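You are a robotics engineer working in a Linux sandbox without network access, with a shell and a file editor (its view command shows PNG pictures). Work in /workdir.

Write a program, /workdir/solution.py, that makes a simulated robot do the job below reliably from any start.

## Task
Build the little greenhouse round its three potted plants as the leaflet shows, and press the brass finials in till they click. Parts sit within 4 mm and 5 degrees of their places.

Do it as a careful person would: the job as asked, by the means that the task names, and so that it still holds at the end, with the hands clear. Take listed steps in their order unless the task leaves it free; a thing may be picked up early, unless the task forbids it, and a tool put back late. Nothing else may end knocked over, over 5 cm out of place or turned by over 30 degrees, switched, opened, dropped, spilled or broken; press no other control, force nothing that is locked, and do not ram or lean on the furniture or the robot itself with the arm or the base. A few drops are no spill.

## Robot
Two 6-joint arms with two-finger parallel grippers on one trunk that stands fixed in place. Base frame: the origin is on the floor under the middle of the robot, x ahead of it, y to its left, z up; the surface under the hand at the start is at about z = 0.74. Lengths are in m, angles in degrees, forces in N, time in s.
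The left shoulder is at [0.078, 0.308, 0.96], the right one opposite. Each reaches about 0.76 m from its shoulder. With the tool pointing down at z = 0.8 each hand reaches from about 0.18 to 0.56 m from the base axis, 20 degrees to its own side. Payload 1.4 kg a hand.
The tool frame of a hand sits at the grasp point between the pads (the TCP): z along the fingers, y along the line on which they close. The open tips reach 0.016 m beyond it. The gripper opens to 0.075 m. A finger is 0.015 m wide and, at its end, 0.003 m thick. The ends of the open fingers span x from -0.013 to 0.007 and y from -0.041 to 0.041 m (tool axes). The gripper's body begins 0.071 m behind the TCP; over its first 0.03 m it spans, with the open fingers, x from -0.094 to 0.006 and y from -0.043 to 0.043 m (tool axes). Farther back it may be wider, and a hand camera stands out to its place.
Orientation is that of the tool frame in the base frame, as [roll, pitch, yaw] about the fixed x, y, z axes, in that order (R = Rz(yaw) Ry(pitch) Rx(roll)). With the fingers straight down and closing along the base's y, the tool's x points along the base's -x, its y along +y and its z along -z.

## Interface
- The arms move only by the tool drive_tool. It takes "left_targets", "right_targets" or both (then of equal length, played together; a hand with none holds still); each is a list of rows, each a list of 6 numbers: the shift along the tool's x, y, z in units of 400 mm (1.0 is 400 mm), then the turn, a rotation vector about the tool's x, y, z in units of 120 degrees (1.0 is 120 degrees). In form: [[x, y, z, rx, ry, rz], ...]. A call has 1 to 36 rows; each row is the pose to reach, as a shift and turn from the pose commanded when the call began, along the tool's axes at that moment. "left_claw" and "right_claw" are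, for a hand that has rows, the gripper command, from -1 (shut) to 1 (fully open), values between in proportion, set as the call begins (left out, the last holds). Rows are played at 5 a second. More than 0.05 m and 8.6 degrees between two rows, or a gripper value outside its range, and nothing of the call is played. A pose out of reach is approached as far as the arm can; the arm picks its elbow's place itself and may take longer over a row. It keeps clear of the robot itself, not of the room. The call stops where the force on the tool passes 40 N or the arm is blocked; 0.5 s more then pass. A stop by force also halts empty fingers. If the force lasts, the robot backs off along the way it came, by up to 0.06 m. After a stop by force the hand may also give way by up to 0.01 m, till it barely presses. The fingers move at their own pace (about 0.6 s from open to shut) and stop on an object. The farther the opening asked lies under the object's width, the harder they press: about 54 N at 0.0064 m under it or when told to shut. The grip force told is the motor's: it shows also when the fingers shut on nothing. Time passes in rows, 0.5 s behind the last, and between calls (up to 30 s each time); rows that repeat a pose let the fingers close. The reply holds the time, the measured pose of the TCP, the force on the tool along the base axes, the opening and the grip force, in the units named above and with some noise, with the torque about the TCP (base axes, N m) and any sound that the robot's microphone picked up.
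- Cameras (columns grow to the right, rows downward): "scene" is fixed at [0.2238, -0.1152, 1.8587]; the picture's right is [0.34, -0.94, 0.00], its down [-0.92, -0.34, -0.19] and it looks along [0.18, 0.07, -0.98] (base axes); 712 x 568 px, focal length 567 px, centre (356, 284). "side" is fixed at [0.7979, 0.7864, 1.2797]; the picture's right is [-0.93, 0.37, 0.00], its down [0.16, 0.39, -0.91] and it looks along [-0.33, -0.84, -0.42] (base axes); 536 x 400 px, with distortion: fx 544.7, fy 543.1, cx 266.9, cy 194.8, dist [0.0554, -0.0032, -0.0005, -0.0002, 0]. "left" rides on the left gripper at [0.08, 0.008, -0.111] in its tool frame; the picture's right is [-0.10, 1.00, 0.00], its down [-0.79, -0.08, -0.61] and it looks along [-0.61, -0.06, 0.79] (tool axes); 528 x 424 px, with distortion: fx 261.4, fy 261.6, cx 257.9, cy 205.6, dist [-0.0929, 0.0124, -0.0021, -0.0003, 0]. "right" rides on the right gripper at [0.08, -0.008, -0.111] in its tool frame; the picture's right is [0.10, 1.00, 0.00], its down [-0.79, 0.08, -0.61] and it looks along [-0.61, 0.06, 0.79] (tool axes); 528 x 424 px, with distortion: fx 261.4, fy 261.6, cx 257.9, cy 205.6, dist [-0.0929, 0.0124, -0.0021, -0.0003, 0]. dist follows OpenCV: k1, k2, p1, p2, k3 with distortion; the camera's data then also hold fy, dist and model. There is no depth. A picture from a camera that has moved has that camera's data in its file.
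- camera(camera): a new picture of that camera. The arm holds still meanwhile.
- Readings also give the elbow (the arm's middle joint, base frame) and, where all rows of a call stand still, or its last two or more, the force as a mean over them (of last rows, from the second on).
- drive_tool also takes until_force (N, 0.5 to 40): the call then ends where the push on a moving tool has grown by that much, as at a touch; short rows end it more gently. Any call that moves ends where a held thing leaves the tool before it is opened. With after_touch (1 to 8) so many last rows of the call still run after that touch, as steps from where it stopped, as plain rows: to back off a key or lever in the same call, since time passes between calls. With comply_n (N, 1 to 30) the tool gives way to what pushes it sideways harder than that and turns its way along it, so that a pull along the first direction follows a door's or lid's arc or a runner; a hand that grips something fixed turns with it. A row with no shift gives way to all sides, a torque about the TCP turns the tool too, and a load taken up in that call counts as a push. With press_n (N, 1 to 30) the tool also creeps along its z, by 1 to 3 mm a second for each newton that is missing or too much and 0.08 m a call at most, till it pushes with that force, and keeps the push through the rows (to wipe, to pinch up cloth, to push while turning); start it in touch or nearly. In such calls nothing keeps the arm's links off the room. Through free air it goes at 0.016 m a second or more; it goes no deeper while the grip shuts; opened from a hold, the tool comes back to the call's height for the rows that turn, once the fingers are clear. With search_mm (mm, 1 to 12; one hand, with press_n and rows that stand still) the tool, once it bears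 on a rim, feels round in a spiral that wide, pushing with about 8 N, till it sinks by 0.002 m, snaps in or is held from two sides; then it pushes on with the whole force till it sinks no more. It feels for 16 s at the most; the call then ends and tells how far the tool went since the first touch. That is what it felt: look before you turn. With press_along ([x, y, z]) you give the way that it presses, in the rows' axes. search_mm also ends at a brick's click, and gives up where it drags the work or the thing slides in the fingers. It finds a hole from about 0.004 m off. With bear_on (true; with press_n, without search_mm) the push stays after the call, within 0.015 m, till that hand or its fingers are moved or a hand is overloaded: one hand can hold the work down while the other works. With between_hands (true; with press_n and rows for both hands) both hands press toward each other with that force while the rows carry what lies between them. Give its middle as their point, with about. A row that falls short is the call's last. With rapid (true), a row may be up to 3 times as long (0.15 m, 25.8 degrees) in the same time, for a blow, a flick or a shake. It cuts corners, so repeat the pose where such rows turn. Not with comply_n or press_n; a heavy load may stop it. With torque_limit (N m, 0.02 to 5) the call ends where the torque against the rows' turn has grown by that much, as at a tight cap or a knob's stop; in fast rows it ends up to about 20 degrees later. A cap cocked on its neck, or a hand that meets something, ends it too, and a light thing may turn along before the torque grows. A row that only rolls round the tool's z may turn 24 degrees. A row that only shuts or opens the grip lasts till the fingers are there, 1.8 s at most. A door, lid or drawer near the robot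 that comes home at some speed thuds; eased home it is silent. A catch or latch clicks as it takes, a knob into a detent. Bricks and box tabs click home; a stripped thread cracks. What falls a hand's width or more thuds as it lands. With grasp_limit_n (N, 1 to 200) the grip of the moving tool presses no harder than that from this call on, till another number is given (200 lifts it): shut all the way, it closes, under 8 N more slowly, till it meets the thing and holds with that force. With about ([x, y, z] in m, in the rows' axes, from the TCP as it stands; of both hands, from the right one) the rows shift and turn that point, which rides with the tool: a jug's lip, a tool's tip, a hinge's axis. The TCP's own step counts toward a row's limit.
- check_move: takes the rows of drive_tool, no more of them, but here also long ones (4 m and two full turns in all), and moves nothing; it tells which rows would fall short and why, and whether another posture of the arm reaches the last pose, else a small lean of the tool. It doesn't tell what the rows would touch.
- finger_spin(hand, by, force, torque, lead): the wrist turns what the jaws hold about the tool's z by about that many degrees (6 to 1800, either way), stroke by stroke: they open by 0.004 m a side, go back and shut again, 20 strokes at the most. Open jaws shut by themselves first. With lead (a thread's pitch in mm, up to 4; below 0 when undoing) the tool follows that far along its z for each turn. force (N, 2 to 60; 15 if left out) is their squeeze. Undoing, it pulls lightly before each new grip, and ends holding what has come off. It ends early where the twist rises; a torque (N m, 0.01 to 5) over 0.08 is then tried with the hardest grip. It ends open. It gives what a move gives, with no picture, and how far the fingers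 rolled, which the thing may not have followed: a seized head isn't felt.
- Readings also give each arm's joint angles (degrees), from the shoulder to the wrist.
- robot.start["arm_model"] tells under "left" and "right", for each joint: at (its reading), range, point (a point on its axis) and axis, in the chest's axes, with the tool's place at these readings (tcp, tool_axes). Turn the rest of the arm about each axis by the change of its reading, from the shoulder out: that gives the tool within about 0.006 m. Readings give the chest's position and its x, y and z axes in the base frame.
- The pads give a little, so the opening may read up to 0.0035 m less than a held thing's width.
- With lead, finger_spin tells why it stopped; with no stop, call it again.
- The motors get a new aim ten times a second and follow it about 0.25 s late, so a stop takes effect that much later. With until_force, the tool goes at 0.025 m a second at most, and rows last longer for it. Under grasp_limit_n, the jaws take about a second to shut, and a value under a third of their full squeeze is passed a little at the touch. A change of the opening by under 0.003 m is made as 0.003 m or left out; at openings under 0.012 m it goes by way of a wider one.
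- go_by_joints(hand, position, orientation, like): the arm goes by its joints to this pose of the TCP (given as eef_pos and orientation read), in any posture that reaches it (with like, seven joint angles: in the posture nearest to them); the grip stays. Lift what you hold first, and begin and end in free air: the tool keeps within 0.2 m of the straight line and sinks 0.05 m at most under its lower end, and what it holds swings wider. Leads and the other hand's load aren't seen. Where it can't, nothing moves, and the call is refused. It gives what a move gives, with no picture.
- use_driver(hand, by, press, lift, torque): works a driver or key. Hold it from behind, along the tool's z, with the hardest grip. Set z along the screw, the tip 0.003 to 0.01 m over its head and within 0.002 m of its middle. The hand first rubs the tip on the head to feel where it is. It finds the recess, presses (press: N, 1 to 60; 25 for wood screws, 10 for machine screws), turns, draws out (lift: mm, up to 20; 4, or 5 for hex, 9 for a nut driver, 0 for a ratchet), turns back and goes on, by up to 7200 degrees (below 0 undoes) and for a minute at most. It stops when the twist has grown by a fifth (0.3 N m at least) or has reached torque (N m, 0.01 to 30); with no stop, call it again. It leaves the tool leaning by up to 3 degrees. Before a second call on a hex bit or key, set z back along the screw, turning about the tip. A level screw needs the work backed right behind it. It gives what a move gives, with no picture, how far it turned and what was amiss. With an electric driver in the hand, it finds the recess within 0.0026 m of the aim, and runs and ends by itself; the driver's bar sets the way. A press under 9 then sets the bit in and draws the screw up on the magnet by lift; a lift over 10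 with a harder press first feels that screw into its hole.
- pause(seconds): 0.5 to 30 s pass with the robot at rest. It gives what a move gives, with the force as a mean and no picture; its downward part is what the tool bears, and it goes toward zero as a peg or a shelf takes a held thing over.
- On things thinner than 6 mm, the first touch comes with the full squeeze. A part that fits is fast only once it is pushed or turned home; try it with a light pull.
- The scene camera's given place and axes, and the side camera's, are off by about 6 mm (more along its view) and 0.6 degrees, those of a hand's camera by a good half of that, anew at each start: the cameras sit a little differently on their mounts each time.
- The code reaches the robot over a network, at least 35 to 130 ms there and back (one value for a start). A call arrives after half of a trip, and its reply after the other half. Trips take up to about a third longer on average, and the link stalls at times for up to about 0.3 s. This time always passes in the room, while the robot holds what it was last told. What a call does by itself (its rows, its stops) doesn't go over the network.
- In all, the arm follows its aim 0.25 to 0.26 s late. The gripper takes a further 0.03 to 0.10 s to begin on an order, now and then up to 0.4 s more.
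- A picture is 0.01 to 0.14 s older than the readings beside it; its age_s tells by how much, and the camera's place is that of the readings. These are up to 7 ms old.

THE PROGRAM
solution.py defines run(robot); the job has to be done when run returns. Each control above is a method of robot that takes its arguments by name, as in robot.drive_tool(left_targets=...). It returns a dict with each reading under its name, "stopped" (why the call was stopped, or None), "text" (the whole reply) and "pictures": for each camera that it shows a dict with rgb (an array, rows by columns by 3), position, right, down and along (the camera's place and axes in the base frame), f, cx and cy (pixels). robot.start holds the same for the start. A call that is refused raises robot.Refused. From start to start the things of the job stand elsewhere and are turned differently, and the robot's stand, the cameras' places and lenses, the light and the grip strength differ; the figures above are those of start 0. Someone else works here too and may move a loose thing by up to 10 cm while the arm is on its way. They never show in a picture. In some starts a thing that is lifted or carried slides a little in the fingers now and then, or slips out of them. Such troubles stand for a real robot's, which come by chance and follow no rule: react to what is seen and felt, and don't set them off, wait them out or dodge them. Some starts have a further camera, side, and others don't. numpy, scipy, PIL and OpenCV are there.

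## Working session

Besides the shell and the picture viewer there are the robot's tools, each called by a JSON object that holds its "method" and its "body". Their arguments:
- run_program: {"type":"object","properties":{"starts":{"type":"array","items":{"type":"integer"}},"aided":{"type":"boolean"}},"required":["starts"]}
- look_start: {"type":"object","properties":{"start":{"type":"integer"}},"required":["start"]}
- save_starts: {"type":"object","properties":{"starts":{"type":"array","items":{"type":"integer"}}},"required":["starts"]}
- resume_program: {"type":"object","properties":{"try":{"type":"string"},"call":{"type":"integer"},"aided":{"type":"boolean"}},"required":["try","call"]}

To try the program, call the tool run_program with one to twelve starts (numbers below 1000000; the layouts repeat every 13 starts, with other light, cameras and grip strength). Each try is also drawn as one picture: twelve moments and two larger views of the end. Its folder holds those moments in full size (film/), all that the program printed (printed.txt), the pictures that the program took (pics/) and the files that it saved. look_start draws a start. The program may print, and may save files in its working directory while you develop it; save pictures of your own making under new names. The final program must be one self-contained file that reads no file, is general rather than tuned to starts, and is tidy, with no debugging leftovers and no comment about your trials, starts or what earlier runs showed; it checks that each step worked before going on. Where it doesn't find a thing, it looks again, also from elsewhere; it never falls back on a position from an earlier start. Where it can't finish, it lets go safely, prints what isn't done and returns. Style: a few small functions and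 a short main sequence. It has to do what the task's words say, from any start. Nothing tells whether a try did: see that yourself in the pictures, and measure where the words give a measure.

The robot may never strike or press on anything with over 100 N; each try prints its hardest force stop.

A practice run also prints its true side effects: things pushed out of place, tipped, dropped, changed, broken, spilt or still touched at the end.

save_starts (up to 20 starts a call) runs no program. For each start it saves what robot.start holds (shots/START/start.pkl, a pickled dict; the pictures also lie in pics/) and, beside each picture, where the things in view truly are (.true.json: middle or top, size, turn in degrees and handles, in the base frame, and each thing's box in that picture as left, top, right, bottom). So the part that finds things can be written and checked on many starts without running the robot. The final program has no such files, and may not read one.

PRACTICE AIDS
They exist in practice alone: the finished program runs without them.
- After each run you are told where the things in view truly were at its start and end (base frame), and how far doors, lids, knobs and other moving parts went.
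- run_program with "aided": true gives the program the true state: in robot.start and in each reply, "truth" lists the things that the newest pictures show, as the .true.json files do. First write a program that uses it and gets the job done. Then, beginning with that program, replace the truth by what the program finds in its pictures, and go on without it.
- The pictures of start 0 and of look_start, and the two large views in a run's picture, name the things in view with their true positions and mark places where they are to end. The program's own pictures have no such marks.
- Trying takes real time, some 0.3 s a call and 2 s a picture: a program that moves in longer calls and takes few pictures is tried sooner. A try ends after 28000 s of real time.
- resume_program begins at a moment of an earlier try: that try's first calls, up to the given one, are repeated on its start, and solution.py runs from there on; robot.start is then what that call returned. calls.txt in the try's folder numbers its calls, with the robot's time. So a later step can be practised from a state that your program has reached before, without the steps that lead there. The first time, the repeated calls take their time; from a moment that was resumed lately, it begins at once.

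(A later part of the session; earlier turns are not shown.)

View /workdir/runs/018_start1/film.png

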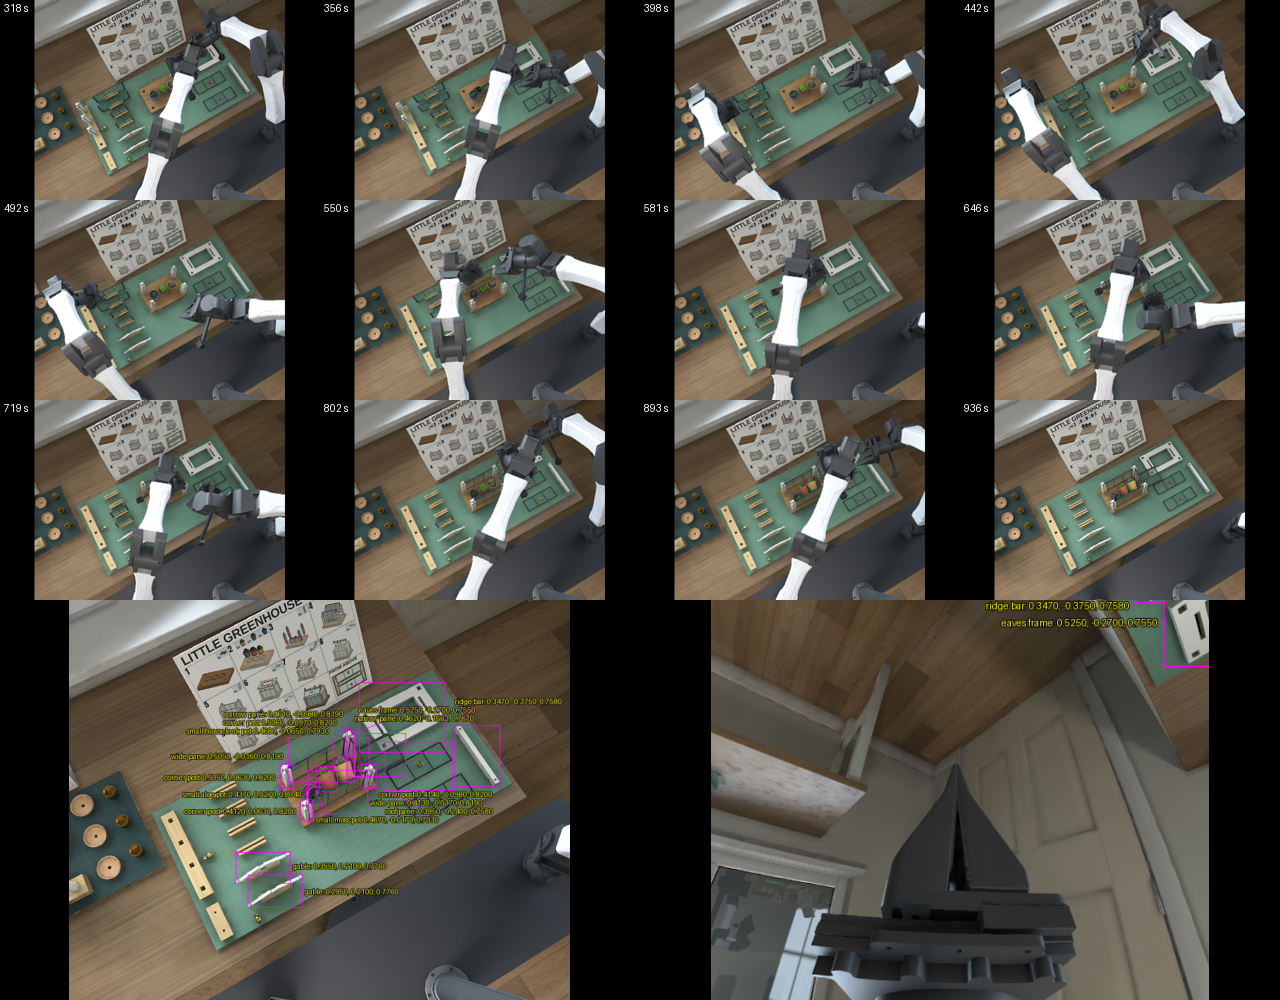

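```bash
cd /workdir && wc -l src/*.py && cat src/a_kin.py src/b_vis.py
```

```text
  112 src/a_kin.py
  305 src/b_vis.py
  209 src/c_shapes.py
  252 src/d_arm.py
  183 src/e_shop.py
  226 src/f_plan.py
  182 src/g_find.py
  268 src/h_work.py
 1737 total
"""Builds the little greenhouse: finds the parts, plans grips for both arms, and sets each part under the hand cameras."""
import itertools

import cv2
import numpy as np
from scipy.spatial.transform import Rotation

# ---------------------------------------------------------------- poses and arm kinematics

X, Y, Z = np.eye(3)
HANDS = ("left", "right")
SIDE = {"left": 1, "right": -1}
SHOULDER, SHOULDER_OUT, UPPER_ARM, FOREARM = np.array([0.06, 0.3, 0.96]), 0.02, 0.264, (0.245, 0, 0.06)
WRIST, HAND, HAND_OFFSET = 0.074, 0.1663, 0.044
JOINT_AXES = (2, 1, 1, 1, 2, 0)
JOINT_SIGNS = {"left": np.array([-1, 1, 1, 1, 1, -1]), "right": np.array([1, 1, 1, 1, -1, 1])}
JOINT_ZERO = np.array([0, 0, 90, 0, 90, 0])
LOW, HIGH = np.radians([-148, -88, -68, -88, -88, -118]), np.radians([148, 118, 85, 88, 88, 118])
TOOL_AXES = np.array([[0, 0, 1], [0, 1, 0], [-1, 0, 0.0]])


def rot(v):
    v = np.asarray(v, float)
    return Rotation.from_rotvec(v.reshape(-1, 3)).as_matrix().reshape(v.shape + (3,))


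def turn(axis, degrees):
    return rot(np.radians(degrees)[..., None] * np.asarray(axis, float))


def rotvec(T):
    return Rotation.from_matrix(T[..., :3, :3].reshape(-1, 3, 3)).as_rotvec().reshape(T.shape[:-2] + (3,))


def pose(p=(0, 0, 0), R=np.eye(3)):
    p, R = np.asarray(p, float), np.asarray(R, float)
    T = np.zeros(np.broadcast_shapes(p.shape[:-1], R.shape[:-2]) + (4, 4))
    T[..., :3, :3], T[..., :3, 3], T[..., 3, 3] = R, p, 1
    return T


def mm(*values):
    return np.array(values, float) / 1000


def inv(T):
    R = np.swapaxes(T[..., :3, :3], -1, -2)
    return pose(-(R @ T[..., :3, 3:])[..., 0], R)


def apply(T, points):
    """Points (n x 3) carried by a pose or by a stack of poses."""
    return np.asarray(points) @ np.swapaxes(T[..., :3, :3], -1, -2) + T[..., None, :3, 3]


def norm(v):
    return np.linalg.norm(v, axis=-1)


def unit(v):
    return np.asarray(v, float) / norm(v)[..., None]


def nudge(twist):
    return pose(twist[..., :3], rot(twist[..., 3:]))


def twist_of(T):
    return np.concatenate([T[..., :3, 3], rotvec(T)], -1)


def chain(hand, q):
    """Frames of the six links and of the tool, for one set of joint angles or many."""
    shifts = [SHOULDER * (1, SIDE[hand], 1), SHOULDER_OUT * X, UPPER_ARM * Z, FOREARM, WRIST * X, 0 * X]
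    T, frames = np.eye(4), []
    for k, (shift, axis) in enumerate(zip(shifts, JOINT_AXES)):
        T = T @ pose(shift, rot(q[..., k, None] * np.eye(3)[axis]))
        frames.append(T)
    return frames + [T @ pose((HAND, 0, -HAND_OFFSET), TOOL_AXES)]


def fk(hand, q):
    return chain(hand, q)[-1]


def ik(hand, T):
    """Joint angles for one tool pose or many, elbow up. Out of reach, the elbow's angle falls outside its range."""
    R = T[..., :3, :3]
    x, y, z = np.moveaxis(T[..., :3, 3] - HAND * R[..., 2] - HAND_OFFSET * R[..., 0] - SHOULDER * (1, SIDE[hand], 1), -1, 0)
    q1 = np.arctan2(y, x)
    M = turn(Z, -np.degrees(q1)) @ R @ TOOL_AXES.T
    pitch = (np.arctan2(-M[..., 2, 0], M[..., 0, 0]) + np.pi / 2) % (2 * np.pi) - np.pi / 2
    out, up = np.hypot(x, y) - SHOULDER_OUT - WRIST * np.cos(pitch), z + WRIST * np.sin(pitch)
    fore = norm(FOREARM)
    cosine = (out ** 2 + up ** 2 - UPPER_ARM ** 2 - fore ** 2) / (2 * UPPER_ARM * fore)
    bend = np.arccos(np.clip(cosine, -1, 1))
    q2 = np.arctan2(out, up) - np.arctan2(fore * np.sin(bend), UPPER_ARM + fore * np.cos(bend))
    q3 = bend - np.arctan2(FOREARM[0], FOREARM[2])
    return np.stack([q1, q2, q3, pitch - q2 - q3, np.arcsin(np.clip(M[..., 1, 0], -1, 1)), np.arctan2(-M[..., 1, 2], M[..., 1, 1])], -1)


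def room(q):
    """Degrees that are left to the nearest end of a joint's range."""
    return np.degrees(np.minimum(q - LOW, HIGH - q).min(-1))


def jacobian(hand, q):
    """Shift and turn of the tool, in base axes, for a turn of each joint."""
    *links, tool = chain(hand, q)
    axes = np.stack([T[..., :3, axis] for T, axis in zip(links, JOINT_AXES)], -2)
    arms = tool[..., None, :3, 3] - np.stack([T[..., :3, 3] for T in links], -2)
    return np.swapaxes(np.concatenate([np.cross(axes, arms), axes], -1), -1, -2)


# ---------------------------------------------------------------- solid models and fitting them to pictures

COLOURS = dict(white=(205, 205, 196), mat=(94, 128, 107), wood=(178, 140, 92), table=(135, 110, 85), hole=(45, 38, 30),
               frame=(48, 60, 56), brass=(150, 120, 55), grey=(150, 148, 148), finger=(45, 46, 50), blue=(68, 102, 155),
               red=(155, 97, 67), yellow=(188, 172, 78), glass=(1, 1, 1), unknown=(130, 120, 105),
               clutter=(1, 1, 1), aloe=(52, 76, 44), moss=(82, 132, 54), houseleek=(95, 99, 88))
MATERIAL = {name: i for i, name in enumerate(COLOURS)}  # from clutter on, things whose outlines are of no use


def tones(rgb):
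    """Colour as log brightness (played down, since shade changes it) and two log colour ratios."""
    r, g, b = np.moveaxis(np.log(np.asarray(rgb, np.float32) + 12), -1, 0)
    return np.stack([0.15 * (r + g + b), r - g, 0.7 * (b - 0.5 * (r + g))], -1)


TONES = tones(list(COLOURS.values()))


class Shape:
    """A union of convex solids, each a (lower outline, upper outline, material) in mm. Glass is felt but not seen."""

    def __init__(self, solids):
        planes, edges = [], []
        for a, b, material in solids:
            a, b = a / 1000, b / 1000
            a2, b2 = np.roll(a, -1, 0), np.roll(b, -1, 0)
            normals = unit(np.vstack([np.cross(b2 - a, b - a2), np.cross(a, a2).sum(0), np.cross(b, b2).sum(0)]))
            points = np.vstack([a, a[0], b[0]])
            normals *= np.sign(((points - np.vstack([a, b]).mean(0)) * normals).sum(1))[:, None]
            normals = np.vstack([normals] + [n for n in np.r_[np.eye(3), -np.eye(3)] if (normals @ n).max() < 0.97])
            planes.append(np.c_[normals, (normals @ np.vstack([a, b]).T).max(1)])
            edges += [np.stack(pair, 1) for pair in ((a, a2), (b, b2), (a, b)) if material != "glass"]
        self.starts = np.cumsum([0] + [len(p) for p in planes[:-1]])
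        self.owner = np.repeat(np.arange(len(planes)), [len(p) for p in planes])
        self.planes, self.edges = np.vstack(planes), np.vstack(edges)
        self.material = np.array([MATERIAL[m] for _, _, m in solids])
        self.corners = np.vstack([np.vstack(solid[:2]) for solid in solids]) / 1000
        self.low, self.high = self.corners.min(0), self.corners.max(0)
        self.middle = (self.low + self.high) / 2

    def cast(self, origin, rays):
        """Distance to the first solid on each ray, and the plane that is met there."""
        slope = rays @ self.planes[:, :3].T
        t = (self.planes[:, 3] - self.planes[:, :3] @ origin) / np.where(np.abs(slope) < 1e-9, 1e-9, slope)
        entering = np.where(slope <= -1e-9, t, -np.inf)
        enter = np.maximum.reduceat(entering, self.starts, 1)
        leave = np.minimum.reduceat(np.where(slope > -1e-9, t, np.inf), self.starts, 1)
        enter[(enter > leave) | (enter < 0) | (self.material == MATERIAL["glass"])] = np.inf
        first = enter.argmin(1)
        return enter.min(1), np.where(self.owner == first[:, None], entering, -np.inf).argmax(1)

    def distance(self, points):
        """How far points lie outside the shape, at least; negative inside."""
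        heights = self.planes[:, :3].astype(np.float32) @ points.T.astype(np.float32) - self.planes[:, 3:].astype(np.float32)
        return np.min([part.max(0) for part in np.split(heights, self.starts[1:])], 0)


def slab(outline, lo, hi, material, axis=2):
    """A convex outline drawn out along an axis."""
    outline = np.asarray(outline, float)
    return np.insert(outline, axis, lo, 1), np.insert(outline, axis, hi, 1), material


def rectangle(x0, x1, y0, y1):
    return np.array([[x0, y0], [x1, y0], [x1, y1], [x0, y1]], float)


def block(x, y, wx, wy, z0, z1, material):
    return slab(rectangle(x - wx / 2, x + wx / 2, y - wy / 2, y + wy / 2), z0, z1, material)


def circle(x, y, radius, n=16):
    angles = (np.arange(n) + 0.5) * 2 * np.pi / n
    return np.c_[np.cos(angles), np.sin(angles)] * radius * 2 / (1 + np.cos(np.pi / n)) + (x, y)


def turned(profile, material, outline=circle(0, 0, 1)):
    """Stacked cones through a list of (height, radius)."""
    return [(np.insert(outline * r0, 2, z0, 1), np.insert(outline * r1, 2, z1, 1), material)
            for (z0, r0), (z1, r1) in zip(profile, profile[1:]) if z1 > z0]


class Body:
    """Something with a pose in its parent's frame, and a doubt (covariance of shift and turn) about that pose."""

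    def __init__(self, name, shape=None, parent=None, local=None):
        self.name, self.shape = name, shape
        self.put(parent, np.eye(4) if local is None else local)

    def put(self, parent, local, doubt=None):
        self.parent, self.local, self.expected, self.doubt = parent, local.copy(), local.copy(), doubt

    @property
    def pose(self):
        return self.local if self.parent is None else self.parent.pose @ self.local

    def hangs_on(self, other):
        return self is other or (self.parent is not None and self.parent.hangs_on(other))


def doubt(millimetres, degrees):
    return np.diag(np.r_[np.ones(3) * millimetres / 1000, np.radians(np.ones(3) * degrees)] ** 2)


def cast(bodies, origin, rays):
    """Distance, material and surface normal of what each ray meets first."""
    depth = np.full(len(rays), np.inf)
    material = np.full(len(rays), MATERIAL["unknown"])
    normal = np.zeros((len(rays), 3))
    for body in bodies:
        T, shape = body.pose, body.shape
        o, d = (origin - T[:3, 3]) @ T[:3, :3], rays @ T[:3, :3] + 1e-12
        t0, t1 = (shape.low - o) / d, (shape.high - o) / d
        near = np.flatnonzero(np.maximum(np.minimum(t0, t1).max(1), 0) <= np.minimum(np.maximum(t0, t1).min(1), depth))
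        if len(near):
            t, plane = shape.cast(o, d[near])
            hit = t < depth[near]
            near, plane = near[hit], plane[hit]
            depth[near], material[near] = t[hit], shape.material[shape.owner[plane]]
            normal[near] = shape.planes[plane, :3] @ T[:3, :3].T
    return depth, material, normal


def sample(image, uv):
    flat = uv.reshape(len(uv), -1, 2).astype(np.float32)
    return cv2.remap(image, flat, None, cv2.INTER_LINEAR, borderMode=cv2.BORDER_REPLICATE).reshape(*uv.shape[:-1], -1)


class View:
    """A picture, its lens, and the body that stands for its camera."""

    def __init__(self, picture, eye):
        self.eye, self.lost = eye, False
        self.rgb = cv2.GaussianBlur(picture["rgb"].astype(np.float32), (0, 0), 0.6)
        self.tones = tones(self.rgb)
        self.focal = np.array([picture["f"], picture.get("fy", picture["f"])])
        self.centre = np.array([picture["cx"], picture["cy"]]) - 0.5
        self.dist = np.array(picture.get("dist", np.zeros(5)), float)
        self.size = np.array(self.rgb.shape[1::-1])

    def project(self, points):
        T = self.eye.pose
        c = (points - T[:3, 3]) @ T[:3, :3]
        x, y = np.moveaxis(c[..., :2] / np.maximum(c[..., 2:], 1e-4), -1, 0)
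        k1, k2, p1, p2, _ = self.dist
        r2 = np.minimum(x * x + y * y, 3)
        radial = 1 + r2 * (k1 + k2 * r2)
        x, y = np.clip(x, -3, 3), np.clip(y, -3, 3)
        bent = [x * radial + 2 * p1 * x * y + p2 * (r2 + 2 * x * x), y * radial + p1 * (r2 + 2 * y * y) + 2 * p2 * x * y]
        return np.stack(bent, -1) * self.focal + self.centre

    def rays(self, uv):
        flat = ((np.asarray(uv, float) - self.centre) / self.focal).reshape(-1, 1, 2)
        rays = np.c_[cv2.undistortPoints(flat, np.eye(3), self.dist)[:, 0], np.ones(len(flat))]
        return rays / np.linalg.norm(rays, axis=1, keepdims=True) @ self.eye.pose[:3, :3].T

    def inside(self, uv, border=4):
        return np.all((uv > border) & (uv < self.size - 1 - border), -1)


class Outline:
    """Points on the edges of a body that a view should show, with the change of tone expected across them."""

    def __init__(self, view, body, scene, spacing=4.0):
        self.view, self.body = view, body
        T, origin, edges = body.pose, view.eye.pose[:3, 3], body.shape.edges
        ends = apply(T, edges)
        span = ends[:, 1] - ends[:, 0]
        part = np.clip(((origin - ends[:, 0]) * span).sum(1) / np.maximum((span * span).sum(1), 1e-12), 0, 1)
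        distance = np.linalg.norm(ends[:, 0] + part[:, None] * span - origin, axis=1)
        count = np.minimum(np.linalg.norm(span, axis=1) / distance * view.focal[0] / spacing + 0.75, 120).astype(int)
        edge = np.repeat(np.arange(len(edges)), count)
        along = (np.arange(len(edge)) - np.repeat(np.cumsum(count) - count, count) + 0.5) / count[edge]
        points = ends[edge, 0] + along[:, None] * span[edge]
        uv = view.project(points)
        tangent = view.project(points + span[edge] * (0.25 / count[edge])[:, None]) - uv
        length = np.linalg.norm(tangent, axis=1)
        keep = view.inside(uv) & (length > spacing / 20)
        edge, along, points, uv = edge[keep], along[keep], points[keep], uv[keep]
        normal = tangent[keep, ::-1] * (-1, 1) / length[keep, None]
        keep, change, sure = self.visible(points, uv, normal, scene) if len(uv) else (np.zeros(0, bool), np.zeros((0, 3)), np.zeros(0))
        self.edge, self.along = edge[keep], along[keep]
        self.points, self.normal = apply(inv(T), points[keep]), normal[keep]
        self.change, self.sure = change[keep], sure[keep]

    def visible(self, points, uv, normal, scene):
        view, origin = self.view, self.view.eye.pose[:3, 3]
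        distance = np.linalg.norm(points - origin, axis=1)
        rays = (points - origin) / distance[:, None]
        aside = view.rays(uv + normal) - view.rays(uv)
        both = np.vstack([rays - 0.25 * aside, rays + 0.25 * aside])
        depth, material, facing = (a.reshape(2, len(uv), *a.shape[1:]) for a in cast(scene, origin, both))
        near = np.minimum(depth, 9) - distance
        off_plane = np.abs(near * (facing * rays).sum(2))
        own = (off_plane < 0.0017 * distance) & (np.abs(near) < 0.06 * distance)
        keep = own.any(0) & (own | (near > 0)).all(0)
        keep &= np.all(material < MATERIAL["clutter"], 0)
        alike = material[0] == material[1]
        keep &= ~alike | ((facing[0] * facing[1]).sum(1) < 0.8) | (off_plane.max(0) > 0.003)
        tone = TONES[material]
        tone[..., 0] += 0.13 * facing[..., 2]
        change = tone[1] - tone[0]
        size = np.linalg.norm(change, axis=1)
        sure = np.where(np.any(material == MATERIAL["unknown"], 0), 0.5, 1) * np.clip(size / 0.25, 0.1, 1)
        return keep, change / np.maximum(size, 1e-6)[:, None], sure

    def pixels(self):
        return self.view.project(apply(self.body.pose, self.points))

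    def likeness(self, uv):
        """How much the picture looks like each edge at the pixels given for it (points x tries x 2)."""
        step = 1.5 * self.normal[:, None]
        change = sample(self.view.tones, uv + step) - sample(self.view.tones, uv - step)
        size = np.linalg.norm(change, axis=2)
        agree = np.maximum((change * self.change[:, None]).sum(2), 0)
        sure = self.sure[:, None]
        return (sure * agree + (1 - sure) * 0.4 * size) / (size + 0.12)

    def measure(self, reach):
        """Where the picture has each edge, in pixels along its normal, and the weight of that finding."""
        uv, n = self.pixels(), self.normal[:, None]
        offsets = np.arange(-reach - 1, reach + 1.01, 0.5)
        line = uv[:, None] + offsets[:, None] * n
        colour = sum(sample(self.view.rgb, line + k * n[..., ::-1] * (1, -1)) for k in (-1.2, 0, 1.2)) / 3
        slope = np.linalg.norm(colour[:, 2:] - colour[:, :-2], axis=2)
        before, here, after = slope[:, :-2], slope[:, 1:-1], slope[:, 2:]
        score = self.likeness(line[:, 2:-2]) * ((here >= before) & (here > after)) * here / (here + 3)
        best = (score * np.exp(-(offsets[2:-2] / reach) ** 2)).argmax(1)
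        a, b, c, score = (v[np.arange(len(uv)), best] for v in (before, here, after, score))
        found = offsets[2:-2][best] + 0.25 * np.clip((c - a) / np.maximum(2 * b - a - c, 1e-6), -1, 1)
        self.target = (uv * self.normal).sum(1) + found
        self.weight = score ** 2

    def misses(self):
        return self.target - (self.pixels() * self.normal).sum(1)

    def motion(self, free):
        """Pixel motion of the points for a small shift and turn of each free body (points x 2 x unknowns)."""
        points = apply(self.body.pose, self.points)
        uv = self.view.project(points)
        by_shift = np.stack([self.view.project(points + 1e-5 * e) - uv for e in np.eye(3)], -1) / 1e-5
        columns = np.zeros((len(uv), 2, 6 * len(free)))
        for i, body in enumerate(free):
            sign = int(self.body.hangs_on(body)) - int(self.view.eye.hangs_on(body))
            if sign:
                T = body.pose
                by_turn = np.cross((points - T[:3, 3])[:, None], by_shift)
                columns[..., 6 * i:6 * i + 6] = sign * np.concatenate([by_shift @ T[:3, :3], by_turn @ T[:3, :3]], 2)
        return columns


def support(lines):
    """The share of some outlines that the pictures bear out."""
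    for o in lines:
        o.measure(2.0)
    good = sum(o.sure @ ((np.abs(o.misses()) < 1.2) & (o.weight > 0.04)) for o in lines)
    return good / (sum(o.sure.sum() for o in lines) + 2)


def outlines(views, bodies, scene, spacing=4.0):
    found = [Outline(view, body, scene, spacing) for view in views for body in bodies]
    return [o for o in found if len(o.points) > 2]


def rough_fit(body, lines, unsure=None, sigmas=3.0):
    """Try poses on a grid within the body's doubt, along the motions that show most, and keep the best."""
    if not lines:
        return
    root = np.linalg.cholesky(body.doubt if unsure is None else unsure)
    motions = [o.motion([body]) @ root for o in lines]
    across = np.vstack([np.einsum("ni,nij->nj", o.normal, m) * np.sqrt(o.sure)[:, None] for o, m in zip(lines, motions)])
    _, spread, modes = np.linalg.svd(across / np.sqrt(sum(o.sure.sum() for o in lines)), full_matrices=False)
    pixels, best = [o.pixels() for o in lines], np.zeros(6)
    for pair, width in (((0, 1), sigmas), ((2, 3), sigmas), ((0, 1), sigmas / 3), ((0, 2), sigmas / 3)):
        if max(pair) >= len(spread):
            continue
        steps = [np.linspace(-width, width, 2 * int(min(width * spread[k] / 0.9, 16)) + 1) * (width * spread[k] > 0.9) for k in pair]
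        tries = best + np.stack(np.meshgrid(*steps), -1).reshape(-1, 2) @ modes[list(pair)]
        score = sum(o.likeness(uv[:, None] + (m @ tries.T).transpose(0, 2, 1)).T @ o.sure for o, uv, m in zip(lines, pixels, motions))
        best = tries[np.argmax(score * (1 - 0.008 * (tries ** 2).sum(1)))]
    body.local = body.local @ nudge(root @ best)


def fine_fit(free, lines, reaches=(4.0, 3.0, 2.0)):
    """Robust least squares on the edges and the doubts; gives the covariance that is left."""
    prior = np.zeros((6 * len(free),) * 2)
    for i, body in enumerate(free):
        prior[6 * i:6 * i + 6, 6 * i:6 * i + 6] = np.linalg.inv(body.doubt)
    for reach in reaches:
        for o in lines:
            o.measure(reach)
        slopes = [np.einsum("ni,nij->nj", o.normal, o.motion(free)) for o in lines]
        for scale in (reach / 2, reach / 3, reach / 4):
            H, g = prior.copy(), -prior @ np.concatenate([twist_of(inv(b.expected) @ b.local) for b in free])
            for o, J in zip(lines, slopes):
                miss = o.misses()
                w = o.weight / (1 + (miss / scale) ** 2) * 1.5
                H += J.T @ (J * w[:, None])
                g += J.T @ (miss * w)
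            step = np.linalg.solve(H, g)
            for i, body in enumerate(free):
                body.local = body.local @ nudge(step[6 * i:6 * i + 6])
    return np.linalg.inv(H)
```

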